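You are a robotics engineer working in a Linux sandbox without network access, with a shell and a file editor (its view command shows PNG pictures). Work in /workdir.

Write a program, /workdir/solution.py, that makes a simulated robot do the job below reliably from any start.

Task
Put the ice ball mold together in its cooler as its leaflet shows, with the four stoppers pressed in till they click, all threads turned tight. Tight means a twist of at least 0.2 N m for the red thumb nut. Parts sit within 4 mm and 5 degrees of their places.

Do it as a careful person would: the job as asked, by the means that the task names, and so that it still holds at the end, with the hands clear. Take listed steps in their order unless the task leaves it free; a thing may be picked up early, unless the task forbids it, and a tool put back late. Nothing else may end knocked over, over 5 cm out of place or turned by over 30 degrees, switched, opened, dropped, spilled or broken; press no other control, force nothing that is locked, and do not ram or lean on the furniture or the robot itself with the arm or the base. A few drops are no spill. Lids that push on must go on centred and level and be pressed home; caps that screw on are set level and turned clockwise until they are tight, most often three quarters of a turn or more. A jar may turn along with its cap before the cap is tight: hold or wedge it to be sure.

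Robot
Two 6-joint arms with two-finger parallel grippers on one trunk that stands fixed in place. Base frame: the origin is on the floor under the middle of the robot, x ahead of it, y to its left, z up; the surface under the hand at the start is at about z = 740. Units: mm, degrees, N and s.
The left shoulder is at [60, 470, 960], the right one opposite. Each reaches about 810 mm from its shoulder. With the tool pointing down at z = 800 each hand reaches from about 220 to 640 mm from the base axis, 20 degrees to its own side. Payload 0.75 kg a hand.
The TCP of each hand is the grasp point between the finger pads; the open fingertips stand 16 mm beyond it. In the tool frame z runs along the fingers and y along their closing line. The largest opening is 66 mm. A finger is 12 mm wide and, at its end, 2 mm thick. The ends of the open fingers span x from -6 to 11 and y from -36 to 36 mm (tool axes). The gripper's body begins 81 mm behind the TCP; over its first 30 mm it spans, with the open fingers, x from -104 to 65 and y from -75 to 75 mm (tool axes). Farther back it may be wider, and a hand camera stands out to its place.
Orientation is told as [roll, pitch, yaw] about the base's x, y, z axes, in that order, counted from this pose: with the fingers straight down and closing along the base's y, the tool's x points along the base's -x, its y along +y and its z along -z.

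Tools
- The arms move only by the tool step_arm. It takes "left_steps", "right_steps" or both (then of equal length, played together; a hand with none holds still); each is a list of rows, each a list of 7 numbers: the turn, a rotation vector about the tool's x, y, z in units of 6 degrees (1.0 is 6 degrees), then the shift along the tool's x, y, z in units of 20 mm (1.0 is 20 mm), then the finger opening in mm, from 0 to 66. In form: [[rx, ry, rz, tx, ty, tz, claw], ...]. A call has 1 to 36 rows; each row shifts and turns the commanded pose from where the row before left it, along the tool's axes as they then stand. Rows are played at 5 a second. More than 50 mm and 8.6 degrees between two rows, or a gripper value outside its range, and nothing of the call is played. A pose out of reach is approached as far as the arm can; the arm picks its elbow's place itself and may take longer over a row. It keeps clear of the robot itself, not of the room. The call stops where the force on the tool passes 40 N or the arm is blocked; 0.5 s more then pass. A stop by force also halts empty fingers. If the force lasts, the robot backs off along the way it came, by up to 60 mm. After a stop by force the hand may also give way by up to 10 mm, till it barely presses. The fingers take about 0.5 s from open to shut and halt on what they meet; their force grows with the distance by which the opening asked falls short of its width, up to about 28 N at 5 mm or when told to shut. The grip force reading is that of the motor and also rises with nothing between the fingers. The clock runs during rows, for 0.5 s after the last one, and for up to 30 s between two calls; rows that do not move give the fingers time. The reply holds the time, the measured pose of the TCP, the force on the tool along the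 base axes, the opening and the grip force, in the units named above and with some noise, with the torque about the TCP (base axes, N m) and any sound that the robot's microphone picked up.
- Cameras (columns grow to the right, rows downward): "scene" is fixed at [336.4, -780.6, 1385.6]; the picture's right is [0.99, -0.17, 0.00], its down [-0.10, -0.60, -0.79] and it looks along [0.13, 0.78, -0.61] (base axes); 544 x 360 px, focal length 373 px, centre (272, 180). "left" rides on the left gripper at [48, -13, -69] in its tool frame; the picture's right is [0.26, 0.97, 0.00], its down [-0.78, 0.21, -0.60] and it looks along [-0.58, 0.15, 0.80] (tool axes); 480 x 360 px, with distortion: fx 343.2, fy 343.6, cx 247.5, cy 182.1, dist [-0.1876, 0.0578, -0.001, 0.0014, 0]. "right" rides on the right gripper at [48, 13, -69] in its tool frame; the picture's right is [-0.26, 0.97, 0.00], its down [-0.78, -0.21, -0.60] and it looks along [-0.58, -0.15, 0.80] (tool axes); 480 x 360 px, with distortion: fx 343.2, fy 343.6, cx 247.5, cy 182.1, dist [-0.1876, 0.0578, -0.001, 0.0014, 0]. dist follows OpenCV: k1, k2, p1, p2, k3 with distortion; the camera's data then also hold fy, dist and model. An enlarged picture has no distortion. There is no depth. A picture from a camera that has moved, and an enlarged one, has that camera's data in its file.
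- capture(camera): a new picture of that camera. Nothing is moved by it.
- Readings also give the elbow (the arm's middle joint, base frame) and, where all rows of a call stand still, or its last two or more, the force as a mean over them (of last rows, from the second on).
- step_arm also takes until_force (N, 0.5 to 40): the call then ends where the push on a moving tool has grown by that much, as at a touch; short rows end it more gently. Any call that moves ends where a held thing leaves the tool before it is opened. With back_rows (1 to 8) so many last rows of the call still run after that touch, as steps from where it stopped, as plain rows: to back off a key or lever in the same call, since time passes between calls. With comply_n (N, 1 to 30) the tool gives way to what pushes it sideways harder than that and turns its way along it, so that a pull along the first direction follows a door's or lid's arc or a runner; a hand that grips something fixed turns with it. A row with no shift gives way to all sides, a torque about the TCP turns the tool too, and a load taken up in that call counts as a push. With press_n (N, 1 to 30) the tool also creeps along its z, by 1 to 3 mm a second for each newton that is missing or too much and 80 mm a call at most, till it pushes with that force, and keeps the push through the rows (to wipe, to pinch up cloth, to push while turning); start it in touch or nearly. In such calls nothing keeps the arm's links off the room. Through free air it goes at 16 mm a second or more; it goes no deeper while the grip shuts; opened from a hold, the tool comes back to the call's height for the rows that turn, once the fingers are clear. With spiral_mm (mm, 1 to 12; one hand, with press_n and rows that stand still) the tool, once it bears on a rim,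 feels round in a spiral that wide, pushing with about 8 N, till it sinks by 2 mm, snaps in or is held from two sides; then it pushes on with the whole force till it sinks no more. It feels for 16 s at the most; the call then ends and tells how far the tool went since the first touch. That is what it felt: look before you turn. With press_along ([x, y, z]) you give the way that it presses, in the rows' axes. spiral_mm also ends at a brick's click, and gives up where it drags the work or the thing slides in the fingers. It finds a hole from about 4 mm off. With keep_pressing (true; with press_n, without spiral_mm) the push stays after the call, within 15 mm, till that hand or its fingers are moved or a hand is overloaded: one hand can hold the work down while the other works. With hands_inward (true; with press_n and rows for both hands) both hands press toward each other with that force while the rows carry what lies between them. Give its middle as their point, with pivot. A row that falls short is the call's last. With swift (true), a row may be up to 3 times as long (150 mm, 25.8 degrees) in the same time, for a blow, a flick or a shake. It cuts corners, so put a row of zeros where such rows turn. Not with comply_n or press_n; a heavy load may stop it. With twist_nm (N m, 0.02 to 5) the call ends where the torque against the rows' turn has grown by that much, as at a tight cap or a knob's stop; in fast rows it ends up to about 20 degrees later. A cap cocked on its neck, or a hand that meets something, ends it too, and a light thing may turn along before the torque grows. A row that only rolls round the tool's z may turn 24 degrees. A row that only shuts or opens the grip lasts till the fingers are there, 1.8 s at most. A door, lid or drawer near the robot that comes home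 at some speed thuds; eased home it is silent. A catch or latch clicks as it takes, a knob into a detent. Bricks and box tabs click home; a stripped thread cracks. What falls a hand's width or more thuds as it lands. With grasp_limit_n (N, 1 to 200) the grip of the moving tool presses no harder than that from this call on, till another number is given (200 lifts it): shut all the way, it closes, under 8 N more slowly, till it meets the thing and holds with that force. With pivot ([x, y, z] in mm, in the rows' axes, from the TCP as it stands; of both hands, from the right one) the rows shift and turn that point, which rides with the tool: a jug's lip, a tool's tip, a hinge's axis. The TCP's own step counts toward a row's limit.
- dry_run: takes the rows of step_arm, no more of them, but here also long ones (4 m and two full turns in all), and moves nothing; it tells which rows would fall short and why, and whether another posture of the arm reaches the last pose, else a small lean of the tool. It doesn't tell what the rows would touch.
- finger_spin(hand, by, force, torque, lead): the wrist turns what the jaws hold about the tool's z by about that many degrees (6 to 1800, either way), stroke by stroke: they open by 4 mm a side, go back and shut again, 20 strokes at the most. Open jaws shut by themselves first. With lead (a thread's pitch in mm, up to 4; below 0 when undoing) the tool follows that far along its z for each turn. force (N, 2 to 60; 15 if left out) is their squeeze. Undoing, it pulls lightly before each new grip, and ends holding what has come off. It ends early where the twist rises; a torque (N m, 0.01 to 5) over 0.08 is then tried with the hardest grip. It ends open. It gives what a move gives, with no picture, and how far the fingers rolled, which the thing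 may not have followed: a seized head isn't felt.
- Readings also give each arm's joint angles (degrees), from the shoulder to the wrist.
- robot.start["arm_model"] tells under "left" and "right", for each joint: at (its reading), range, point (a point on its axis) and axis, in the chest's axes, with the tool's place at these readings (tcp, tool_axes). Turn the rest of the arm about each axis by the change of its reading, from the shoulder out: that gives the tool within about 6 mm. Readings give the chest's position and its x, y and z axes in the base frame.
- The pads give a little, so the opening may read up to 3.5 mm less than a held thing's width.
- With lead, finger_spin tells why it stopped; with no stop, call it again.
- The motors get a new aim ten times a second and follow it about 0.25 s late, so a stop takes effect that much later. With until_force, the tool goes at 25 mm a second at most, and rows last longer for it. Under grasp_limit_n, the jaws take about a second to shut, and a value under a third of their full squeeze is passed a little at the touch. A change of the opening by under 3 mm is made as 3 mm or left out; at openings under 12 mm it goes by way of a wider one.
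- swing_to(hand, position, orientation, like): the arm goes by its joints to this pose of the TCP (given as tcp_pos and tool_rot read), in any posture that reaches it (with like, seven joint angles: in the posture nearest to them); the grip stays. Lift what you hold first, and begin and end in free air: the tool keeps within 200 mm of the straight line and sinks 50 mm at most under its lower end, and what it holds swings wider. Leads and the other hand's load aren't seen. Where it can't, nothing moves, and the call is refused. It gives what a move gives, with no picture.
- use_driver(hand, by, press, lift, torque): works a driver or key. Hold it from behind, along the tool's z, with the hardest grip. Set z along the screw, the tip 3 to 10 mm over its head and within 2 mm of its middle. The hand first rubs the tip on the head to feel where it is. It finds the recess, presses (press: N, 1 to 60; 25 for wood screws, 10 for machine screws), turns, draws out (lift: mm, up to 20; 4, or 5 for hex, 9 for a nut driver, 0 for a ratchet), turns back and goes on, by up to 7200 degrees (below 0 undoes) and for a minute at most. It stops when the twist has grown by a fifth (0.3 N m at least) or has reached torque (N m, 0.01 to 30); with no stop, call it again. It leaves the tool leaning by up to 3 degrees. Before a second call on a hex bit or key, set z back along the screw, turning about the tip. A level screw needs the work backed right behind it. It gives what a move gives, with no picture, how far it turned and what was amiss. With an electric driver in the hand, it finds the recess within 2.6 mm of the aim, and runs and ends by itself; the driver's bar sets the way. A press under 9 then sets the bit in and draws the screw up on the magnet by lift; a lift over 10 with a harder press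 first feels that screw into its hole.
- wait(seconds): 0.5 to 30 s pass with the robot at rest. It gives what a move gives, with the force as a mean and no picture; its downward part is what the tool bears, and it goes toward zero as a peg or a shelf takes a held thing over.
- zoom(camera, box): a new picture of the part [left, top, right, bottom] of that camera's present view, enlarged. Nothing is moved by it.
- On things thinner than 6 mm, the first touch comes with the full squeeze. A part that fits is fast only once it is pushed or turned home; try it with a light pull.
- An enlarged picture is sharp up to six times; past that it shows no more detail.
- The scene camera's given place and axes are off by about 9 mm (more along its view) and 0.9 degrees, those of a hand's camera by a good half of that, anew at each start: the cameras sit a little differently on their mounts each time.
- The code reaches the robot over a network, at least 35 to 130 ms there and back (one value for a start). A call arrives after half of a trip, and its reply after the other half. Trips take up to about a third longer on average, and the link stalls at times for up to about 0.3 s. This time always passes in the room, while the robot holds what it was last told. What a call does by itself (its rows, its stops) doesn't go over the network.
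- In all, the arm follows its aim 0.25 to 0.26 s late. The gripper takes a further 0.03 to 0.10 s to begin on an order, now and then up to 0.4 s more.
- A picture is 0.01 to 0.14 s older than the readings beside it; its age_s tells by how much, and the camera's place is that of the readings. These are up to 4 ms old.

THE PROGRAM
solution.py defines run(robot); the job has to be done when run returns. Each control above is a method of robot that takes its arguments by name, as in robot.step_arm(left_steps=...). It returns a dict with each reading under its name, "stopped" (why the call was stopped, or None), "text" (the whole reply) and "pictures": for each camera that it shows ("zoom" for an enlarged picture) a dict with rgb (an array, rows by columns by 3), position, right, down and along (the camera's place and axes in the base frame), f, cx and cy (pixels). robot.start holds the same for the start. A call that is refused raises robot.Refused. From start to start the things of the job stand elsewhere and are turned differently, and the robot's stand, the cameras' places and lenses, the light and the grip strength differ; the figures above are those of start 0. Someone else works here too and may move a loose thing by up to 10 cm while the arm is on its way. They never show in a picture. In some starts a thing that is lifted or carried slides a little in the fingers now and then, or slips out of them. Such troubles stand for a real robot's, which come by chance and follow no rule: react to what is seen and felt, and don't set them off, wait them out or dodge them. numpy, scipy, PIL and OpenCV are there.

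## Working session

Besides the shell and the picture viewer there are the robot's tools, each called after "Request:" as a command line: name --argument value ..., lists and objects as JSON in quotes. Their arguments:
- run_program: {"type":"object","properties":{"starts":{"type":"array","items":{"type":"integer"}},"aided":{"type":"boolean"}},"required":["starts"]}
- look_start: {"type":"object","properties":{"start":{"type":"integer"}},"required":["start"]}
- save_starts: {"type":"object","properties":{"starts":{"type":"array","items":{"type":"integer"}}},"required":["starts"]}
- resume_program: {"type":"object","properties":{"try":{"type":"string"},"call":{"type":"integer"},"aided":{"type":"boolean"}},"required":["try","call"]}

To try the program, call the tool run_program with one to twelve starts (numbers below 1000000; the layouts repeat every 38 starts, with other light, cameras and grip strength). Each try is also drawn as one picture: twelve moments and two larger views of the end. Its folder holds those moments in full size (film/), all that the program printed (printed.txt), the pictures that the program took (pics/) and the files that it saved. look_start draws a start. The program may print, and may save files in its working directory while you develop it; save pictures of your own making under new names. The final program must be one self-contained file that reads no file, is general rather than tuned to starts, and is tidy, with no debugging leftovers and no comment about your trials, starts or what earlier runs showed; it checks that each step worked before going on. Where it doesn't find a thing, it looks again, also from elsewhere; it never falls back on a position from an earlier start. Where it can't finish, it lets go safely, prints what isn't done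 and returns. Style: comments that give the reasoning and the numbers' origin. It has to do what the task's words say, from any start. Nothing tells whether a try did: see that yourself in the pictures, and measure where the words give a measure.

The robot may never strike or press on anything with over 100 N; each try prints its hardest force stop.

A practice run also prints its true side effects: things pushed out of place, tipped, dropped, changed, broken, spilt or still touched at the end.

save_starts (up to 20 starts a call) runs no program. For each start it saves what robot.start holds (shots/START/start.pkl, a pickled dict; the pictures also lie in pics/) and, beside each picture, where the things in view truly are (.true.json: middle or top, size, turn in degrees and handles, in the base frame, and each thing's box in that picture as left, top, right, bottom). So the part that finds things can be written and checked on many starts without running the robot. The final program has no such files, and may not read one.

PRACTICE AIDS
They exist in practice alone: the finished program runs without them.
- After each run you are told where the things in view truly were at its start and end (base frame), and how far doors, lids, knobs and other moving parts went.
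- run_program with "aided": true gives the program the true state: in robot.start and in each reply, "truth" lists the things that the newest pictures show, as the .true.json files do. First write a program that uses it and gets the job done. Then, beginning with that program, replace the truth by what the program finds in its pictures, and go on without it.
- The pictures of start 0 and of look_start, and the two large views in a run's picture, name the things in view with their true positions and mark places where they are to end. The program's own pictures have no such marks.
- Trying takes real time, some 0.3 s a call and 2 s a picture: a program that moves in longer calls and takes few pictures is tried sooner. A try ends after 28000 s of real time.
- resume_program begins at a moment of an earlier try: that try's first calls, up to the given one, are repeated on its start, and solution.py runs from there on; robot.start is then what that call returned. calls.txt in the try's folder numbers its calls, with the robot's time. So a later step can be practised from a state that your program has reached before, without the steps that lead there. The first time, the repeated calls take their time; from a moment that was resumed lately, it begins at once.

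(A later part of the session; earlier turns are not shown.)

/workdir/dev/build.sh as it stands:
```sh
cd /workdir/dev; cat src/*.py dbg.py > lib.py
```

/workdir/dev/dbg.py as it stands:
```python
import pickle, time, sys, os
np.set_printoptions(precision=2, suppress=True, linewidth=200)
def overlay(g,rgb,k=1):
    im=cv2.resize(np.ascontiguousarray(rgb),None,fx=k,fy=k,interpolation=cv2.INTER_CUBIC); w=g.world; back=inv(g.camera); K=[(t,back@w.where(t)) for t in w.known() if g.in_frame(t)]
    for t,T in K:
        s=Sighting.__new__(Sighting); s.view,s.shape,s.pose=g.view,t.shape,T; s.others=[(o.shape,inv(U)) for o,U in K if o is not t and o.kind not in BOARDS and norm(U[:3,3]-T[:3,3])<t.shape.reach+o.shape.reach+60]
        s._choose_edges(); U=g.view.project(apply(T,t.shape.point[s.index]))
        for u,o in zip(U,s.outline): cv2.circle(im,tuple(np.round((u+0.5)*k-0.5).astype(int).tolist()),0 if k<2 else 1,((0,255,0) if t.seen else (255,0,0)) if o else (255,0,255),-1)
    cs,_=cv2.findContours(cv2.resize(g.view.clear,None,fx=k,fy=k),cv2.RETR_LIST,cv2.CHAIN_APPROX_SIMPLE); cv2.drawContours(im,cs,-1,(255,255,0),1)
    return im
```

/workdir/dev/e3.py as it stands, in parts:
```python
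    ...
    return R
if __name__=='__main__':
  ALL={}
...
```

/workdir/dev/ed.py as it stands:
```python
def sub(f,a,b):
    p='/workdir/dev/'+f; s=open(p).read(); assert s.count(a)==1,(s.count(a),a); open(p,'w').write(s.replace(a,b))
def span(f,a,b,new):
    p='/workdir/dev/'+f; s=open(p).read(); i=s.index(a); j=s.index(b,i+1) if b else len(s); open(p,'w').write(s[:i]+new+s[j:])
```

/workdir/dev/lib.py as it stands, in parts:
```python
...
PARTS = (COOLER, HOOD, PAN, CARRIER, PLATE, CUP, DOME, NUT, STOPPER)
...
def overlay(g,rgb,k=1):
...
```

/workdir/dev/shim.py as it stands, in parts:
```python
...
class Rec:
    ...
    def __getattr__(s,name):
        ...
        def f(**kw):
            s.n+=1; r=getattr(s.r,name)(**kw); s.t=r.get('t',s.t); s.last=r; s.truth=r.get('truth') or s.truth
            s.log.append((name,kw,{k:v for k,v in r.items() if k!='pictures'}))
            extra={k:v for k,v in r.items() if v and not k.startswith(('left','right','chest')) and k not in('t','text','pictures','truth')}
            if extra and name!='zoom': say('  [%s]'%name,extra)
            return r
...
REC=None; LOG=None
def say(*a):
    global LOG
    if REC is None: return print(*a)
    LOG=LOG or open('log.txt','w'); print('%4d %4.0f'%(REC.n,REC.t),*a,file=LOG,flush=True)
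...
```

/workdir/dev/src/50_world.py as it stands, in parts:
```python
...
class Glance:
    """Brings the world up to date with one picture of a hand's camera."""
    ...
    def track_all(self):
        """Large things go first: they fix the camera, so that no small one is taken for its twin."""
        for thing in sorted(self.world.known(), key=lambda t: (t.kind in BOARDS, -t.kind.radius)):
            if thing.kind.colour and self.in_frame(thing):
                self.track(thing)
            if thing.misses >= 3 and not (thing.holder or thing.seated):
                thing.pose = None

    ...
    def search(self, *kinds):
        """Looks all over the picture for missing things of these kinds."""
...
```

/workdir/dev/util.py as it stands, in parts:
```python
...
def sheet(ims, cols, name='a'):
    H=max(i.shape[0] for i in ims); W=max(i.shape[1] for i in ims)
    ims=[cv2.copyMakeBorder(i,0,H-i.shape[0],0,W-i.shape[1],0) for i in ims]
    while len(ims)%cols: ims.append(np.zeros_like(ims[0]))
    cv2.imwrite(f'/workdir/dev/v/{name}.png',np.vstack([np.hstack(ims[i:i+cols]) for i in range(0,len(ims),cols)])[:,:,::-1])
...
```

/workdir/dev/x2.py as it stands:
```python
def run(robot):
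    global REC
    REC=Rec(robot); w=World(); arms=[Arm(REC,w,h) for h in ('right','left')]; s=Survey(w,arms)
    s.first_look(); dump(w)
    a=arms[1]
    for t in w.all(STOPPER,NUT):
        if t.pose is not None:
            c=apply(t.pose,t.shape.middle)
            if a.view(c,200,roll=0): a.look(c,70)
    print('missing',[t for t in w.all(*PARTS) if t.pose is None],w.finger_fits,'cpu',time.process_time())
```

```bash
cd /workdir/dev && cat src/50_world.py
```

```text
# ----------------------------------------------------------------------------
# What is where. The hands lie several degrees off their readings, while the
# parts fit to under a millimetre. So one Kalman filter estimates the arms'
# errors together with the poses of all things, and every picture feeds it.
# ----------------------------------------------------------------------------

# An arm's errors, as standard deviations in mm and degrees. Holding both stands' x and the
# left one's y at their given values pins the frame down.
ARM_ERRORS = np.array([[0, 7, 5, 0.5, 0.5, 1.5],          # the stand's pose
                       [0, 1, 1, 3, 2, 2.5],              # the joints' zeros
                       [0, 0.06, 0.06, 0.5, 0.5, 0],      # bending for each N m of weight
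                       [6, 3, 8, 0.7, 0.7, 0.5],          # the camera on its mount
                       [0.3, 0.3, 0.3, 0.08, 0.08, 0.08]])  # the rest, which changes with posture
MOUNT, REST = 3, 4


def nominal_mount(hand):
    s = SIDE[hand]
    along = unit(np.array([-0.5765, 0.153 * s, 0.8026]))
    down = unit(np.cross(along, (0.2563 * s, 0.9666, 0)))
    return frame(np.cross(down, along), down, along, (48.4, -12.3 * s, -70.0))


class Thing:
    """One part. `pose` is None until it is found, and in the tool's axes while it is held."""

    def __init__(self, kind, slot):
        self.kind, self.shape, self.slot = kind, kind.shape, slot
        self.pose = self.holder = None
        self.seated = self.seen = False
        self.may_have_tipped = kind in (STOPPER, NUT)
        self.misses = 0

    def __repr__(self):
        return self.kind.name


class World:
    """The estimates and their joint covariance. Methods that return a pose and a matrix give
    with the latter the pose's step for a change of the estimates."""

    def __init__(self):
        self.joints, self.gap = {}, {}
        self.errors = {hand: np.zeros_like(ARM_ERRORS) for hand in SIDE}
        self.slots = dict(zip(SIDE, np.arange(2 * ARM_ERRORS.size).reshape(2, -1, 6)))
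        kinds = [kind for kind, count in KIT.items() for _ in range(count)]
        self.things = [Thing(kind, 2 * ARM_ERRORS.size + 6 * k + np.arange(6))
                       for k, kind in enumerate(kinds)]
        self.cov = np.diag(np.r_[ARM_ERRORS.ravel(), ARM_ERRORS.ravel(), np.zeros(6 * len(kinds))] ** 2)
        self.cov[1, 1] = 0
        self.finger_fits = dict.fromkeys(SIDE, 0)

    def all(self, *kinds):
        return [thing for thing in self.things if thing.kind in kinds]

    def known(self):
        return [thing for thing in self.things if thing.pose is not None]

    def ground(self, point):
        on_board = any(board.pose is not None
                       and board.kind.body.radius_of(apply(inv(board.pose), point)) < board.kind.radius
                       for board in self.all(*BOARDS))
        return TABLE + BOARD * on_board

    def room(self, points, hand, apart_from):
        """How near some points of one hand come to anything else, up to 20 mm."""
        # Until the tallest part is found, it could be anywhere.
        floor = TABLE if self.all(HOOD)[0].pose is not None else TABLE + BOARD + HOOD.shape.height + 10
        nearest = min(20, points[:, 2].min() - floor, points[:, 0].min() - TRUNK_FRONT)
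        low, high = points.min(axis=0), points.max(axis=0)
        for thing in self.known():
            T = self.where(thing)
            middle = apply(T, thing.shape.middle)
            if thing not in apart_from and norm(middle - np.clip(middle, low, high)) < thing.shape.reach + nearest:
                near = points[np.square(points - middle).sum(axis=1) < (thing.shape.reach + 20) ** 2]
                nearest = thing.shape.distance(apply(inv(T), near)).min(initial=nearest)
        other = self.tool("left" if hand == "right" else "right")
        if norm(other[:3, 3] - np.clip(other[:3, 3], low, high)) < 280:
            local = apply(inv(other), points[::3])
            for skin in (finger_skin(WIDE_OPEN, 1), finger_skin(WIDE_OPEN, -1), *HAND_BODY):
                apart = norm(local - np.clip(local, skin.min(axis=0), skin.max(axis=0)), axis=1)
                nearest = min(nearest, apart.min() - 30)
        return nearest

    # -- the model

    def tool_model(self, hand, q):
        stand, zeros, bending, _, rest = self.errors[hand]
        torques = weight_torques(q, *forward(hand, q))
        T, J = forward(hand, q + zeros + bending * torques)
        T = nudged(nudged(pose(SHOULDER[hand]), stand) @ pose(-SHOULDER[hand]) @ T, rest)
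        D = np.zeros((6, len(self.cov)))
        D[:, self.slots[hand].ravel()] = np.hstack(
            [carried(T[:3, 3] - SHOULDER[hand]), J, J * torques, np.zeros((6, 6)), np.eye(6)])
        return T, D

    def tool(self, hand):
        return self.tool_model(hand, self.joints[hand])[0]

    def joints_for(self, hand, T):
        """The joint readings at which the tool truly has this pose."""
        stand, zeros, bending, _, rest = self.errors[hand]
        T = pose(SHOULDER[hand]) @ inv(nudged(pose(SHOULDER[hand]), stand)) @ nudged(T, -rest)
        q = inverse(hand, T) - zeros
        return q - bending * weight_torques(q, *forward(hand, q))

    def mount(self, hand):
        return nudged(nominal_mount(hand), self.errors[hand][MOUNT])

    def _riding(self, hand, local, slot):
        T, D = self.tool_model(hand, self.joints[hand])
        D = carried(T[:3, :3] @ local[:3, 3]) @ D
        D[:, slot] = turned(T)
        return T @ local, D

    def camera_model(self, hand):
        return self._riding(hand, self.mount(hand), self.slots[hand][MOUNT])

    def thing_model(self, thing):
        if thing.holder:
            return self._riding(thing.holder, thing.pose, thing.slot)
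        return thing.pose, np.eye(6, len(self.cov), thing.slot[0])

    def where(self, thing):
        return self.thing_model(thing)[0] if thing.holder else thing.pose

    # -- what makes the estimates less sure

    def note(self, hand, q):
        """Takes new joint readings. The unexplained rest fades over some 15 degrees of travel."""
        travel = np.abs(q - self.joints.get(hand, q)).max()
        self.joints[hand] = q
        kept, slot = np.exp(-travel / 15 - 0.03 * (travel > 0.1)), self.slots[hand][REST]
        self.errors[hand][REST] *= kept
        self.cov[slot] *= kept
        self.cov[:, slot] *= kept
        self.cov[slot, slot] += (1 - kept ** 2) * ARM_ERRORS[REST] ** 2

    def put(self, thing, T, doubt, holder=None, on=None):
        """Forgets what was known of a thing's pose and assumes this one instead.

        `doubt` holds its standard deviations, counted from the thing it is `on`, if any.
        """
        thing.pose, thing.holder, thing.misses = T, holder, 0
        G = carried(T[:3, 3] - on.pose[:3, 3]) @ self.thing_model(on)[1] if on else 0 * self.cov[:6]
        self.cov[thing.slot] = G @ self.cov
        self.cov[:, thing.slot] = self.cov @ G.T
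        self.cov[thing.slot, thing.slot] += np.square(doubt)

    def shake(self, things, doubt):
        """Allows that these things have moved as one, about the first of them."""
        G = np.zeros((len(self.cov), 6))
        for thing in things:
            G[thing.slot] = carried(thing.pose[:3, 3] - things[0].pose[:3, 3]) * doubt
        self.cov += G @ G.T

    # -- what makes them surer

    def absorb(self, sighting, D, spread):
        """The Kalman update, in a form that allows for directions that a picture can't tell."""
        shared, H = self.cov @ D.T, sighting.information
        change = shared @ np.linalg.solve(spread, sighting.step)
        self.cov -= shared @ np.linalg.solve(np.eye(6) + H @ spread, H) @ shared.T
        self.cov = (self.cov + self.cov.T) / 2
        for hand, slots in self.slots.items():
            self.errors[hand] += change[slots]
        for thing in self.known():
            thing.pose = nudged(thing.pose, change[thing.slot])


class Glance:
    """Brings the world up to date with one picture of a hand's camera."""

    def __init__(self, world, hand, picture):
        self.world, self.hand, self.view = world, hand, View(picture)
        if world.finger_fits[hand] < 8 and world.gap[hand] > 55 and self.view.f < 400:
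            self._find_fingers()
        self.camera, self.camera_D = world.camera_model(hand)
        for other in SIDE:
            T, gap = inv(self.camera) @ world.tool(other), round(world.gap[other])
            margin = self.view.f * (0.012 if world.finger_fits[other] else 0.06)
            body = () if other == hand else HAND_BODY
            for skin in (finger_skin(gap, 1), finger_skin(gap, -1)) + body:
                self.view.cover(apply(T, skin), margin)
        for thing in world.things:
            thing.seen = False

    def _find_fingers(self):
        """Ties the camera to its fingertips. It is least sure along its own view."""
        world, fingers = self.world, FingerEdges(self.world.gap[self.hand])
        mount = world.mount(self.hand)
        D = np.zeros((6, len(world.cov)))
        D[:, world.slots[self.hand][MOUNT]] = -turned(inv(mount)) @ carried(-mount[:3, 3])
        spread = D @ world.cov @ D.T + np.diag([0.1, 0.1, 0.2, 0.2, 0.2, 0.1]) ** 2
        sighting = Sighting(self.view, fingers, "black", inv(mount), spread, first_reach=25)
        if sighting.support > 0.7 and sighting.share > 0.8 and sighting.surprise < 30:
            world.absorb(sighting, D, spread)
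            world.finger_fits[self.hand] += 1

    def _sight(self, thing, within=np.inf):
        """Fits a thing near its estimate; returns what World.absorb takes."""
        world, back = self.world, inv(self.camera)
        T, D = world.thing_model(thing)
        D = turned(back) @ (D - carried(T[:3, 3] - self.camera[:3, 3]) @ self.camera_D)
        middle = apply(back @ T, thing.shape.middle)
        # An outline that is off all round, by the model or by glare, misleads about the
        # distance and the tilt: the more so, the smaller the thing.
        off = 0.1 + 0.2 * norm(middle) / self.view.f
        floor = np.diag([off] * 3 + [1.5 * off / thing.kind.radius / RAD] * 3) ** 2
        floor[:3, :3] += np.outer(middle, middle) * (off / thing.kind.radius) ** 2
        to_origin = carried((back @ T)[:3, 3] - middle)
        spread = D @ world.cov @ D.T + to_origin @ floor @ to_origin.T
        others = []
        for other in world.known():
            U = back @ world.where(other)
            centre = apply(U, other.shape.middle)
            if (other is not thing and other.kind not in BOARDS
                    and norm(np.cross(centre, unit(middle))) < other.shape.reach + thing.shape.reach):
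                others.append((other.shape, inv(U)))
        return Sighting(self.view, thing.shape, thing.kind.colour, back @ T, spread, others, within), D, spread

    def _accept(self, thing, found):
        self.world.absorb(*found)
        self.camera, self.camera_D = self.world.camera_model(self.hand)
        thing.seen, thing.misses = True, 0

    def in_frame(self, thing):
        middle = apply(inv(self.camera) @ self.world.where(thing), thing.shape.middle)
        edge = self.view.size / 2 + 1.3 * self.view.f * thing.shape.reach / max(middle[2], 1)
        return middle[2] > 0 and (abs(self.view.project(middle) - self.view.size / 2) < edge).all()

    def track(self, thing):
        """Refines a known thing. One that is well in view but not found there earns a miss."""
        found = self._sight(thing)
        sighting = found[0]
        if (sighting.support > 0.5 and sighting.fill > 0.3 and sighting.surprise < 25
                and sighting.share > (0.3 if sighting.searched else 0.08)):
            self._accept(thing, found)
        elif sighting.share > 0.35:
            thing.misses += 1 if sighting.fill > 0.3 else 3
        return thing.seen

    def track_all(self):
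        """Large things go first: they fix the camera, so that no small one is taken for its twin."""
        for thing in sorted(self.world.known(), key=lambda t: (t.kind in BOARDS, -t.kind.radius)):
            if thing.kind.colour and self.in_frame(thing):
                self.track(thing)
            if thing.misses >= 3 and not (thing.holder or thing.seated):
                thing.pose = None

    def _identify(self, thing, place):
        """Tries every way that a thing can lie at a place, and keeps the best if it is good."""
        kind, tries = thing.kind, []
        tilt = 1.5 if kind.period else 7
        doubt = (30, 30, 4, tilt, tilt, 15)
        eye, bulk = self.camera[:3, 3], UP * np.mean(kind.levels)
        ray = apply(place, bulk) - eye
        for tip, height in kind.rests if thing.may_have_tipped else kind.rests[:1]:
            for yaw in range(0, 360, 30) if tip == 90 else (0, 90) if kind in (PAN, CARRIER) else (0,):
                T = raised(place, height) @ rot_z(yaw) @ rot_y(tip)
                centre = apply(T, bulk)
                T[:3, 3] += eye + ray * (centre - eye)[2] / ray[2] - centre
                self.world.put(thing, T, doubt)
                tries.append((T, self._sight(thing, within=3 + kind.radius / 6)))
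        T, found = max(tries, key=lambda one: one[1][0].merit())
        best = found[0]
        if best.support > 0.62 and best.fill > 0.55 and best.share > 0.45 and best.surprise < 25:
            self.world.put(thing, T, doubt)
            self._accept(thing, found)
        else:
            thing.pose = None

    def search(self, *kinds):
        """Looks all over the picture for missing things of these kinds."""
        world = self.world
        for kind in kinds:
            missing = [thing for thing in world.all(kind) if thing.pose is None]
            level = TABLE if kind in BOARDS + (COOLER,) else TABLE + BOARD
            for place in likely_places([self], kind, level) if missing else ():
                taken = any(norm((apply(world.where(other), other.shape.middle) - place[:3, 3])[:2])
                            < 0.7 * (other.kind.radius + kind.radius) for other in world.known()
                            if other.kind.colour and (other.kind in BOARDS) == (kind in BOARDS))
                if missing and not taken:
                    self._identify(missing[0], place)
                    missing = [thing for thing in missing if thing.pose is None]
```

```bash
cd /workdir/dev && cat src/60_arm.py src/70_survey.py
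```

```text
# ----------------------------------------------------------------------------
# Moving. Poses are true ones; the world's model turns them into joint readings.
# ----------------------------------------------------------------------------

# The soft joints sag by so many degrees for each N m of weight, and friction holds them until
# the aim leads by a dead band that grows with the weight.
SAG = np.array([0, 0.16, 0.12, 0.3, 0.3, 0])
DEAD_BAND = np.array([0.22, 0.2, 0.15, 0.1, 0.12, 0.2])
DEAD_BAND_PER_NM = 0.08

# From the shoulder to the wrist, with the elbow still bent by about 20 degrees.
LONGEST_REACH = 597.0


class Setback(Exception):
    """A step went wrong in a way that a new look and another attempt may mend."""


def read_joints(reply, hand):
    """Joint angles finer than their 0.1 degree readings, by weighing in the TCP's reading."""
    s = -SIDE[hand]
    q = np.delete(reply[hand + "_joint angles"], 2) * (s, 1, 1, s, 1, s)
    turn = Rotation.from_euler("xyz", reply[hand + "_tool_rot"], degrees=True).as_rotvec() / RAD
    T, J = forward(hand, q)
    miss = difference(pose(reply[hand + "_tcp_pos"], turn) @ FINGERS_DOWN, T)
    weighted = J.T / np.repeat([0.1, 0.05], 3) ** 2
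    return q + np.linalg.solve(weighted @ J + np.eye(6) / 0.03 ** 2, weighted @ miss)


def between(A, B, stride):
    """Poses on the straight way from A (left out) to B, at most `stride` mm or 6 degrees apart."""
    step = difference(B, A)
    count = int(max(norm(step[:3]) / stride, norm(step[3:]) / 6)) + 1
    return [nudged(A, step * (k + 1) / count) for k in range(count)]


class Arm:
    """One arm with its gripper and camera."""

    def __init__(self, robot, world, hand):
        self.robot, self.world, self.hand = robot, world, hand
        self.lens = {key: robot.start["pictures"][hand][key] for key in ("f", "cx", "cy", "dist")}
        self.opening, self.bias, self.load = WIDE_OPEN, np.zeros(6), None
        self._read(robot.start)
        self._guess_aim()

    @property
    def pose(self):
        return self.world.tool(self.hand)

    @property
    def joints(self):
        return self.world.joints[self.hand]

    @property
    def gap(self):
        return self.world.gap[self.hand]

    # -- talking to the robot

    def _read(self, reply):
        self.reply = reply
        for hand in SIDE:
            self.world.note(hand, read_joints(reply, hand))
            self.world.gap[hand] = reply[hand + "_finger_gap"]

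    def _aim_for(self, q, motion=0.0):
        """The pose to command so that the joints come to rest at q, moving that way."""
        torques = weight_torques(q, *forward(self.hand, q))
        friction = (DEAD_BAND + DEAD_BAND_PER_NM * abs(torques)) * np.tanh(motion / 0.1)
        return forward(self.hand, q - SAG * torques + friction + self.bias)[0]

    def _guess_aim(self):
        """Rows count from the commanded pose, which isn't told after the robot has changed it."""
        self.aim, self.aim_known = self._aim_for(self.joints), False

    def _fix_aim(self):
        """Only swing_to sets the commanded pose outright. For use in free air."""
        self.bias[:] = 0
        aim = self._aim_for(self.joints)
        turn = Rotation.from_matrix((aim @ inv(FINGERS_DOWN))[:3, :3]).as_euler("xyz", degrees=True)
        try:
            self._read(self.robot.swing_to(hand=self.hand, position=aim[:3, 3].tolist(),
                                           orientation=turn.tolist(),
                                           like=list(self.reply[self.hand + "_joint angles"])))
            self.aim, self.aim_known = aim, not self.reply["stopped"]
        except self.robot.Refused:
            pass

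    def play(self, path, rest=0, **options):
        """Moves through a list of joint readings, then holds still for `rest` rows."""
        rows = []
        for before, q in zip([self.joints] + path, path):
            aim = self._aim_for(q, q - before)
            step = difference(aim, self.aim)
            for T in [aim] if norm(step[:3]) < 48 and norm(step[3:]) < 8.4 else between(self.aim, aim, 40):
                row = inv(self.aim) @ T
                rows.append(np.r_[rotvec_of(row) / 6, row[:3, 3] / 20, self.opening].tolist())
                self.aim = T
        rows += [[0, 0, 0, 0, 0, 0, self.opening]] * rest
        for first in range(0, len(rows), 36):
            self._read(self.robot.step_arm(**{self.hand + "_steps": rows[first:first + 36]}, **options))
            if self.reply["stopped"]:
                self._guess_aim()
                raise Setback(f"the {self.hand} arm stopped: {self.reply['stopped']}")

    def grip(self, opening):
        self.opening = float(opening)
        self.play([], rest=3)

    def look(self, at=None, width=None):
        """Takes a picture, enlarged to about `width` mm round a point if given, and uses it."""
        size = np.array([480.0, 360.0])
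        low, part = np.zeros(2), 1.0
        if at is not None:
            point = apply(inv(self.world.camera_model(self.hand)[0]), at)
            ray = np.clip(point[:2] / max(point[2], 1), -1, 1)
            k1, k2 = self.lens["dist"][:2]
            pixel = (self.lens["f"] * ray * (1 + k1 * (ray @ ray) + k2 * (ray @ ray) ** 2)
                     + (self.lens["cx"], self.lens["cy"]))
            part = np.clip(self.lens["f"] * width / norm(point) / size[1], 1 / 6, 1)
            low = np.clip(pixel - part * size / 2, 0, (1 - part) * size)
        reply = self.robot.zoom(camera=self.hand, box=np.r_[low, low + part * size].round(1).tolist())
        glance = Glance(self.world, self.hand, reply["pictures"]["zoom"])
        glance.track_all()
        return glance

    # -- what the arm can do

    def stretch(self, T):
        """The distance from the shoulder to the wrist at a tool pose."""
        return norm(wrist_of(self.hand, T) - self.world.errors[self.hand][0, :3])

    def strain(self, T):
        """A cost that is small well inside the joints' ranges, and infinite outside."""
        stretch = self.stretch(T)
        if stretch > LONGEST_REACH:
            return np.inf
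        q = inverse(self.hand, T) - self.world.errors[self.hand][1]
        # With the wrist nearly straight, its two roll joints would whirl.
        if (q < JOINT_LOW + 5).any() or (q > JOINT_HIGH - 5).any() or q[4] < 15 or abs(q[3]) > 85:
            return np.inf
        return (max(stretch - 560, 0) ** 2 / 25 ** 2 + (q[3] / 45) ** 2
                + max(35 - q[4], 0) ** 2 / 12 ** 2 + max(abs(q[5]) - 150, 0) ** 2 / 15 ** 2)

    def pulled_in(self, T):
        """The pose, drawn level toward the shoulder as far as it takes to reach it."""
        inward = pose(-3 * unit(wrist_of(self.hand, T) * (1, 1, 0)))
        for _ in range(100):
            if self.stretch(T) <= LONGEST_REACH:
                break
            T = inward @ T
        return T

    def room(self, T, gap=None, apart_from=()):
        """The clearance of the hand and its load at a tool pose, up to 20 mm."""
        gap = round(self.gap if gap is None else gap)
        skins = [finger_skin(gap, 1), finger_skin(gap, -1), *HAND_BODY]
        if self.load and self.load not in apart_from:
            skins.append(apply(self.load.pose, self.load.shape.point[::7]))
        return self.world.room(apply(T, np.vstack(skins)), self.hand, (self.load, *apart_from))

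    # -- going places

    def glide(self, T, stride=8.0, rest=1):
        """Goes straight to a pose, `stride` mm to the row."""
        self.play([self.world.joints_for(self.hand, U) for U in between(self.pose, T, stride)], rest)

    def learn(self, T):
        """Takes what is missing to this pose for lasting: all of a large miss, less of a small one."""
        miss = self.world.joints_for(self.hand, T) - self.joints
        self.bias = np.clip(self.bias + 0.8 * miss - 0.45 * np.clip(miss, -0.3, 0.3), -4, 4)

    def settle(self, T, within=0.6, point=(0, 0, FINGERTIP), tries=8):
        """Corrects until a point of the tool is that near its place sideways.

        Each move scatters by about half a millimetre, so the last tenths take a few tries.
        """
        for k in range(tries):
            miss = apply(self.pose, point) - apply(T, point)
            turn = norm(difference(self.pose, T)[3:])
            if max(norm(miss[:2]), abs(miss[2]) / 2.5, turn) < within * (1 + k / tries):
                break
            self.learn(T)
            self.glide(T, rest=0)
        if norm(difference(self.pose, T)) > 4 + within:
            raise Setback(f"the {self.hand} hand doesn't get to its place")

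    def _way(self, start, goal, height):
        """Joint readings that lead up to a height, across by the joints, and down to the goal."""
        up, down = ([self.world.joints_for(self.hand, self.pulled_in(U))
                     for U in [T] + between(T, raised(T, max(height - T[2, 3], 0)), 18)]
                    for T in (start, goal))
        swing = down[-1] - up[-1]
        speeds = np.abs([forward(self.hand, q)[1] @ swing for q in (up[-1], down[-1])]).max(axis=0)
        count = int(max(norm(speeds[:3]) / 26, norm(speeds[3:]) / 7)) + 1
        return up[1:] + [up[-1] + swing * k / count for k in range(1, count)] + down[::-1]

    def travel(self, goal):
        """Goes to a pose by the lowest way that is clear, so that nothing could fall far."""
        start = self.pose
        ends = [(T[:3, 3], self.room(T)) for T in (start, goal)]
        best = (-np.inf, None)
        for rise in (0, 15, 30, 50, 75, 100, 130, 165, 200, 250):
            path = self._way(start, goal, min(start[2, 3], goal[2, 3]) + rise)
            spare = np.inf
            for q in path:
                T = self.world.tool_model(self.hand, q)[0]
                needed = min([14] + [room - 1 + 0.1 * norm(T[:2, 3] - end[:2]) for end, room in ends])
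                spare = min(spare, self.room(T) - needed)
                if spare < best[0]:
                    break
            best = max(best, (spare, path), key=lambda one: one[0])
            if spare >= 0:
                break
        if best[0] < -9:
            raise Setback(f"the {self.hand} arm finds no clear way")
        if not self.aim_known and ends[0][1] > 12:
            self._fix_aim()
        self.play(best[1], rest=2)
        if not self.aim_known and ends[1][1] > 12:
            self._fix_aim()

    def park(self):
        """Waits out of the other arm's way, high over its own end of the table."""
        T = tool_pose((330, 480 * SIDE[self.hand], TABLE + 280), 0)
        if norm(self.pose[:3, 3] - T[:3, 3]) > 60:
            self.travel(T)

    def viewpoints(self, target, distance, slant=20, roll=None):
        """Poses, best first, that show a point above the fingers, `slant` degrees from overhead."""
        roll = self.joints[5] if roll is None else roll
        ahead = self.world.mount(self.hand) @ rot_x(14)
        options = []
        for lean, turn in product(range(-30, 51, 10), range(-160, 161, 20)):
            T = tool_pose((0, 0, 0), bearing(self.hand, target), lean, turn)
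            T[:3, 3] = target - apply(T @ ahead, UP * distance)
            cost = (self.strain(T) + ((180 - lean_of(T @ ahead) - slant) / 12) ** 2
                    + ((turn - roll) / 60) ** 2)
            options.append((cost, T))
        for cost, T in sorted(options, key=lambda one: one[0]):
            if cost < np.inf and self.room(T) > 18:
                yield T

    def view(self, target, distance, slant=20, roll=None):
        """Brings the camera to bear on a point; tells whether it could."""
        T = next(self.viewpoints(np.asarray(target, float), distance, slant, roll), None)
        if T is not None:
            self.travel(T)
        return T is not None


# ----------------------------------------------------------------------------
# Finding things.
# ----------------------------------------------------------------------------

PARTS = (COOLER, HOOD, PAN, CARRIER, PLATE, CUP, DOME, NUT, STOPPER)

# Points of the table, with y counted toward the arm's own side, and the hand's roll for each.
# The rolls differ widely because that tells the joints' errors from the camera's.
FIRST_VIEWS = (((480, 330), 0), ((480, 100), -70), ((420, 300), -150), ((560, 300), -60),
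               ((500, -60), 0), ((440, 130), 80), ((460, 400), 150), ((600, 200), 40))


class Survey:
    """Looks over the table with the hands' cameras."""

    def __init__(self, world, arms):
        self.world, self.arms = world, arms

    def other(self, arm):
        return next(one for one in self.arms if one is not arm)

    def first_look(self):
        world, glances = self.world, []
        for arm in sorted(self.arms, key=lambda one: -SIDE[one.hand] * one.pose[1, 3]):
            arm.park()
        for arm in self.arms:
            for (x, y), roll in FIRST_VIEWS:
                s = SIDE[arm.hand]
                if arm.view((x, s * y, TABLE), 380, roll=s * roll):
                    glances.append(arm.look())
                    glances[-1].search(*PARTS)
            arm.park()
        self.glances = glances
```

```bash
cd /workdir/dev && export OMP_NUM_THREADS=1 OPENBLAS_NUM_THREADS=1 && python - <<'E'
from ed import *
sub('shim.py',"if v and not k.startswith(('left','right','chest')) and k not in('t','text','pictures','truth')}","if not k.startswith(('left','right','chest')) and k not in('t','text','pictures','truth') and v is not None and (not hasattr(v,'__len__') or len(v))}")
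E
sh build.sh; cat lib.py shim.py x2.py > ../solution.py; time python mock.py 1
```

```text
13 right [ 385.2  -334.44 1020.33] [23.21 -0.65 98.42 -1.03 82.55  4.9 ]
17 right [ 387.    -53.94 1017.1 ] [52.63 28.64 57.69 -2.13 83.96 91.28]
21 right [ 482.15 -225.48 1021.23] [ 30.42  26.83  59.32  -0.83  93.86 145.07]
25 right [ 483.06 -242.14 1021.31] [28.67 25.02 62.22 -0.88 92.76 49.84]
28 right [391.44 -31.23 999.84] [53.17 33.71 52.44 -0.65 83.9   2.87]
32 right [ 468.04 -221.42 1020.89] [ 31.68  24.41  63.28  -0.79  92.37 -90.18]
36 right [ 480.18 -476.01 1029.89] [  -1.      5.1    90.06    0.4    74.62 -151.16]
40 right [ 518.08 -249.45 1022.25] [ 26.08  32.31  49.97  -0.95  97.59 -20.63]
48 left [ 384.15  335.41 1020.29] [-22.59  -1.02  98.86   0.08  82.28  -4.17]
52 left [ 386.     54.9  1021.67] [-52.37  27.81  58.25   1.36  83.6  -91.08]
56 left [ 481.13  226.5  1022.65] [ -30.     26.24   60.     -0.09   93.46 -144.73]
60 left [ 482.03  243.16 1022.45] [-28.24  24.47  62.88  -0.05  92.37 -49.46]
64 left [ 390.38   31.91 1004.78] [-52.94  32.85  53.04  -0.1   83.53  -2.7 ]
67 left [ 467.02  222.43 1022.42] [-31.26  23.83  63.91  -0.12  91.99  90.55]
71 left [ 479.14  477.13 1027.18] [  1.65   5.1   90.57  -1.48  74.35 151.91]
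75 left [ 517.06  250.48 1023.15] [-25.66  31.7   50.83   0.01  97.11  20.91]
missing [cooler, water pan, carrier, clamp plate, hood, cup, cup, cup, cup, dome, dome, dome, dome, thumb nut, thumb nut, stopper, stopper, stopper, stopper] {'left': 0, 'right': 0} cpu 11.441669565
real	0m11.603s
user	0m11.036s
sys	0m0.486s
```

Request:
run_program --starts '[1,7]'

```text
start 1: the program crashed; ended at 15 s after 5 calls; force stops 0; side effects: none; picture: runs/014_start1/film.png
truly, at the start (base frame, mm): mold cooler middle [427.0, 87.0, 768.0], turned -89.0 degrees; water pan middle [386.0, -117.0, 763.0], turned -89.0 degrees; mold carrier middle [550.0, -114.0, 789.0], turned -89.0 degrees; blue mold cup middle [388.0, 430.0, 766.0], turned -89.0 degrees; white mold dome middle [468.0, 431.0, 770.0], turned -89.0 degrees; blue mold cup middle [389.0, 363.0, 766.0], turned -89.0 degrees; white mold dome middle [469.0, 364.0, 770.0], turned -89.0 degrees; blue mold cup middle [390.0, 296.0, 766.0], turned -89.0 degrees; white mold dome middle [470.0, 297.0, 770.0], turned -89.0 degrees; blue mold cup middle [392.0, 229.0, 766.0], turned -89.0 degrees; white mold dome middle [472.0, 230.0, 770.0], turned -89.0 degrees; clamp plate middle [369.0, -307.0, 761.0], turned -89.0 degrees; cooler hood middle [541.0, -304.0, 808.0], turned -89.0 degrees; orange stopper middle [548.0, 444.0, 761.0], turned -89.0 degrees; orange stopper middle [549.0, 402.0, 761.0], turned -89.0 degrees; orange stopper middle [549.0, 360.0, 761.0], turned -89.0 degrees
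truly, at the end (base frame, mm): mold cooler middle [427.0, 87.0, 768.0], turned -89.0 degrees; water pan middle [386.0, -117.0, 763.0], turned -89.0 degrees; mold carrier middle [550.0, -114.0, 789.0], turned -89.0 degrees; blue mold cup middle [388.0, 430.0, 766.0], turned -89.0 degrees; white mold dome middle [468.0, 431.0, 770.0], turned -89.0 degrees; blue mold cup middle [389.0, 363.0, 766.0], turned -89.0 degrees; white mold dome middle [469.0, 364.0, 770.0], turned -89.0 degrees; blue mold cup middle [390.0, 296.0, 766.0], turned -89.0 degrees; white mold dome middle [470.0, 297.0, 770.0], turned -89.0 degrees; blue mold cup middle [392.0, 229.0, 766.0], turned -89.0 degrees; white mold dome middle [472.0, 230.0, 770.0], turned -89.0 degrees; clamp plate middle [369.0, -307.0, 761.0], turned -89.0 degrees; cooler hood middle [541.0, -304.0, 808.0], turned -89.0 degrees; orange stopper middle [548.0, 444.0, 761.0], turned -89.0 degrees; orange stopper middle [549.0, 402.0, 761.0], turned -89.0 degrees; orange stopper middle [549.0, 360.0, 761.0], turned -89.0 degrees
Traceback (most recent call last):
  File "solution.py", line 1318, in run
    s.first_look(); dump(w)
    ~~~~~~~~~~~~^^
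  File "solution.py", line 1264, in first_look
    glances.append(arm.look())
                   ~~~~~~~~^^
  File "solution.py", line 1307, in look
    w=self.world; c=w.cov; before=pickle.dumps(w)
                                  ~~~~~~~~~~~~^^^
_pickle.PicklingError: Can't pickle <class '<run_path>.World'>: import of module '<run_path>' failed

start 7: the program crashed; ended at 15 s after 5 calls; force stops 0; side effects: none; picture: runs/014_start7/film.png
truly, at the start (base frame, mm): mold cooler middle [531.0, 29.0, 768.0], turned 170.0 degrees; water pan middle [382.0, -170.0, 763.0], turned -90.0 degrees; mold carrier middle [546.0, -170.0, 789.0], turned -90.0 degrees; blue mold cup middle [369.0, 389.0, 766.0], turned -93.0 degrees; white mold dome middle [449.0, 385.0, 770.0], turned -93.0 degrees; blue mold cup middle [366.0, 322.0, 766.0], turned -93.0 degrees; white mold dome middle [446.0, 318.0, 770.0], turned -93.0 degrees; blue mold cup middle [370.0, 235.0, 766.0], turned 173.0 degrees; white mold dome middle [443.0, 252.0, 770.0], turned -93.0 degrees; blue mold cup middle [348.0, 144.0, 763.0], turned -45.0 degrees; white mold dome middle [440.0, 185.0, 770.0], turned -93.0 degrees; clamp plate middle [361.0, -360.0, 761.0], turned -90.0 degrees; cooler hood middle [533.0, -360.0, 808.0], turned -90.0 degrees; orange stopper middle [574.0, 426.0, 748.0], turned -162.0 degrees; orange stopper middle [528.0, 352.0, 761.0], turned -93.0 degrees; orange stopper middle [511.0, 302.0, 756.0], turned -87.0 degrees
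truly, at the end (base frame, mm): mold cooler middle [531.0, 29.0, 768.0], turned 170.0 degrees; water pan middle [382.0, -170.0, 763.0], turned -90.0 degrees; mold carrier middle [546.0, -170.0, 789.0], turned -90.0 degrees; blue mold cup middle [369.0, 389.0, 766.0], turned -93.0 degrees; white mold dome middle [449.0, 385.0, 770.0], turned -93.0 degrees; blue mold cup middle [366.0, 322.0, 766.0], turned -93.0 degrees; white mold dome middle [446.0, 318.0, 770.0], turned -93.0 degrees; blue mold cup middle [370.0, 235.0, 766.0], turned 173.0 degrees; white mold dome middle [443.0, 252.0, 770.0], turned -93.0 degrees; blue mold cup middle [348.0, 144.0, 763.0], turned -45.0 degrees; white mold dome middle [440.0, 185.0, 770.0], turned -93.0 degrees; clamp plate middle [361.0, -360.0, 761.0], turned -90.0 degrees; cooler hood middle [533.0, -360.0, 808.0], turned -90.0 degrees; orange stopper middle [574.0, 426.0, 748.0], turned -162.0 degrees; orange stopper middle [528.0, 352.0, 761.0], turned -93.0 degrees; orange stopper middle [511.0, 302.0, 756.0], turned -87.0 degrees
Traceback (most recent call last):
  File "solution.py", line 1318, in run
    s.first_look(); dump(w)
    ~~~~~~~~~~~~^^
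  File "solution.py", line 1264, in first_look
    glances.append(arm.look())
                   ~~~~~~~~^^
  File "solution.py", line 1307, in look
    w=self.world; c=w.cov; before=pickle.dumps(w)
                                  ~~~~~~~~~~~~^^^
_pickle.PicklingError: Can't pickle <class '<run_path>.World'>: import of module '<run_path>' failed
```

Request:
run_program --starts '[1,7]'

```text
start 1: the program ran to its end; ended at 105 s after 46 calls; force stops 0; side effects: none; picture: runs/015_start1/film.png
truly, at the start (base frame, mm): mold cooler middle [427.0, 87.0, 768.0], turned -89.0 degrees; water pan middle [386.0, -117.0, 763.0], turned -89.0 degrees; mold carrier middle [550.0, -114.0, 789.0], turned -89.0 degrees; blue mold cup middle [388.0, 430.0, 766.0], turned -89.0 degrees; white mold dome middle [468.0, 431.0, 770.0], turned -89.0 degrees; blue mold cup middle [389.0, 363.0, 766.0], turned -89.0 degrees; white mold dome middle [469.0, 364.0, 770.0], turned -89.0 degrees; blue mold cup middle [390.0, 296.0, 766.0], turned -89.0 degrees; white mold dome middle [470.0, 297.0, 770.0], turned -89.0 degrees; blue mold cup middle [392.0, 229.0, 766.0], turned -89.0 degrees; white mold dome middle [472.0, 230.0, 770.0], turned -89.0 degrees; clamp plate middle [369.0, -307.0, 761.0], turned -89.0 degrees; cooler hood middle [541.0, -304.0, 808.0], turned -89.0 degrees; orange stopper middle [548.0, 444.0, 761.0], turned -89.0 degrees; orange stopper middle [549.0, 402.0, 761.0], turned -89.0 degrees; orange stopper middle [549.0, 360.0, 761.0], turned -89.0 degrees
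truly, at the end (base frame, mm): mold cooler middle [427.0, 87.0, 768.0], turned -89.0 degrees; water pan middle [386.0, -117.0, 763.0], turned -89.0 degrees; mold carrier middle [550.0, -114.0, 789.0], turned -89.0 degrees; blue mold cup middle [388.0, 430.0, 766.0], turned -89.0 degrees; white mold dome middle [468.0, 431.0, 770.0], turned -89.0 degrees; blue mold cup middle [389.0, 363.0, 766.0], turned -89.0 degrees; white mold dome middle [469.0, 364.0, 770.0], turned -89.0 degrees; blue mold cup middle [390.0, 296.0, 766.0], turned -89.0 degrees; white mold dome middle [470.0, 297.0, 770.0], turned -89.0 degrees; blue mold cup middle [392.0, 229.0, 766.0], turned -89.0 degrees; white mold dome middle [472.0, 230.0, 770.0], turned -89.0 degrees; clamp plate middle [369.0, -307.0, 761.0], turned -89.0 degrees; cooler hood middle [541.0, -304.0, 808.0], turned -89.0 degrees; orange stopper middle [548.0, 444.0, 761.0], turned -89.0 degrees; orange stopper middle [549.0, 402.0, 761.0], turned -89.0 degrees; orange stopper middle [549.0, 360.0, 761.0], turned -89.0 degrees
missing [stopper, stopper, stopper] {'left': 8, 'right': 2} cpu 7.911397235

start 7: the program ran to its end; ended at 106 s after 48 calls; force stops 0; side effects: none; picture: runs/015_start7/film.png
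truly, at the start (base frame, mm): mold cooler middle [531.0, 29.0, 768.0], turned 170.0 degrees; water pan middle [382.0, -170.0, 763.0], turned -90.0 degrees; mold carrier middle [546.0, -170.0, 789.0], turned -90.0 degrees; blue mold cup middle [369.0, 389.0, 766.0], turned -93.0 degrees; white mold dome middle [449.0, 385.0, 770.0], turned -93.0 degrees; blue mold cup middle [366.0, 322.0, 766.0], turned -93.0 degrees; white mold dome middle [446.0, 318.0, 770.0], turned -93.0 degrees; blue mold cup middle [370.0, 235.0, 766.0], turned 173.0 degrees; white mold dome middle [443.0, 252.0, 770.0], turned -93.0 degrees; blue mold cup middle [348.0, 144.0, 763.0], turned -45.0 degrees; white mold dome middle [440.0, 185.0, 770.0], turned -93.0 degrees; clamp plate middle [361.0, -360.0, 761.0], turned -90.0 degrees; cooler hood middle [533.0, -360.0, 808.0], turned -90.0 degrees; orange stopper middle [574.0, 426.0, 748.0], turned -162.0 degrees; orange stopper middle [528.0, 352.0, 761.0], turned -93.0 degrees; orange stopper middle [511.0, 302.0, 756.0], turned -87.0 degrees
truly, at the end (base frame, mm): mold cooler middle [531.0, 29.0, 768.0], turned 170.0 degrees; water pan middle [382.0, -170.0, 763.0], turned -90.0 degrees; mold carrier middle [546.0, -170.0, 789.0], turned -90.0 degrees; blue mold cup middle [369.0, 389.0, 766.0], turned -93.0 degrees; white mold dome middle [449.0, 385.0, 770.0], turned -93.0 degrees; blue mold cup middle [366.0, 322.0, 766.0], turned -93.0 degrees; white mold dome middle [446.0, 318.0, 770.0], turned -93.0 degrees; blue mold cup middle [370.0, 235.0, 766.0], turned 173.0 degrees; white mold dome middle [443.0, 252.0, 770.0], turned -93.0 degrees; white mold dome middle [440.0, 185.0, 770.0], turned -93.0 degrees; clamp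 plate middle [361.0, -360.0, 761.0], turned -90.0 degrees; cooler hood middle [533.0, -360.0, 808.0], turned -90.0 degrees; orange stopper middle [574.0, 426.0, 748.0], turned -162.0 degrees; orange stopper middle [528.0, 352.0, 761.0], turned -93.0 degrees; orange stopper middle [511.0, 302.0, 756.0], turned -87.0 degrees; orange stopper middle [501.0, 254.0, 756.0], turned -175.0 degrees
missing [stopper] {'left': 8, 'right': 8} cpu 8.103606349
```

```bash
cd /workdir/dev && export OMP_NUM_THREADS=1 OPENBLAS_NUM_THREADS=1 && cat ../runs/015_start1/log.txt; cat > show.py <<'E'
# show.py RUN START [calls... | a-b] : replays pictures with the current code and draws the estimates
import sys,glob; from lib import *; from util import *
def load(f):
    b,h,p=pickle.load(open(f,'rb')); p['rgb']=cv2.imdecode(p['rgb'],1); return pickle.loads(b),h,p
def files(run,start,sel=()):
    fs=sorted(glob.glob('/workdir/runs/%03d_start%s/g/*.pkl'%(int(run),start))); n=lambda f:int(f[-8:-4]); out=[]
    for s in sel:
        a,_,b=s.partition('-'); out+=[f for f in fs if int(a)<=n(f)<=int(b or a)]
    return out if sel else fs
if __name__=='__main__':
    opt=dict(a.split('=') for a in sys.argv if '=' in a); A=[a for a in sys.argv if '=' not in a]; ims=[]; k=float(opt.get('k',1))
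    for f in files(A[1],A[2],A[3:]):
        w,h,p=load(f); g=Glance(w,h,p)
        if opt.get('v'): print(f[-8:-4])
        if not opt.get('pre'): g.track_all()
        if opt.get('s'): g.search(*PARTS)
        im=cv2.resize(p['rgb'],None,fx=k,fy=k,interpolation=cv2.INTER_CUBIC) if opt.get('raw') else overlay(g,p['rgb'],k); cv2.putText(im,f[-8:-4]+h[0],(3,14),0,.5,(255,255,0)); ims.append(im)
    sheet(ims,int(opt.get('c',min(len(ims),4 if k<=1 else 2))))
E
python - <<'E'
from ed import *
sub('shim.py',"    if REC is None: return print(*a)","    if REC is None: return print(*a) if 'v=1' in sys.argv else None")
E
sh build.sh x2.py; python show.py 15 1 s=1 0-41
```

```text
  27   64     miss stopper share 1.00 sup 0.54 fill 0.18 sur 5
  33   77     miss water pan share 1.00 sup 0.48 fill 0.72 sur 11
  35   81     miss stopper share 1.00 sup 0.23 fill 0.00 sur 1
  35   81     miss stopper share 1.00 sup 0.44 fill 0.18 sur 8
  35   81     miss stopper share 1.00 sup 0.47 fill 0.18 sur 3
  38   91     cooler [431.83  88.29 739.83] 0.4 0.1
  38   91     water pan [ 389.64 -116.61  748.29] 90.9 1.3
  38   91     carrier [ 554.47 -113.35  748.08] 91.0 0.5
  38   91     clamp plate [ 372.53 -307.05  749.07] 90.8 0.5
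  38   91     hood [ 545.3  -304.56  748.78] 0.9 0.4
  38   91     cup [396.6  230.71 748.47] 2.2 0.2
  38   91     cup [395.54 297.12 748.29] 4.2 0.8
  38   91     cup [394.43 364.93 748.47] -1.7 0.4
  38   91     cup [393.36 432.15 748.23] -6.0 0.5
  38   91     dome [477.16 230.93 748.38] -7.0 0.9
  38   91     dome [474.63 365.94 748.19] 1.4 0.8
  38   91     dome [475.61 298.9  747.97] 5.3 0.7
  38   91     dome [473.65 433.06 747.86] -1.7 0.9
  38   91     thumb nut [556.59 221.75 747.38] 0.5 2.0
  38   91     thumb nut [555.87 271.73 747.67] -2.2 1.9
  38   91     stopper [565.44 478.6  755.65] 71.4 94.0
  38   91     stopper [557.16 319.04 750.34] -0.2 4.2
  44  102     miss stopper share 1.00 sup 0.28 fill 0.00 sur 2
```

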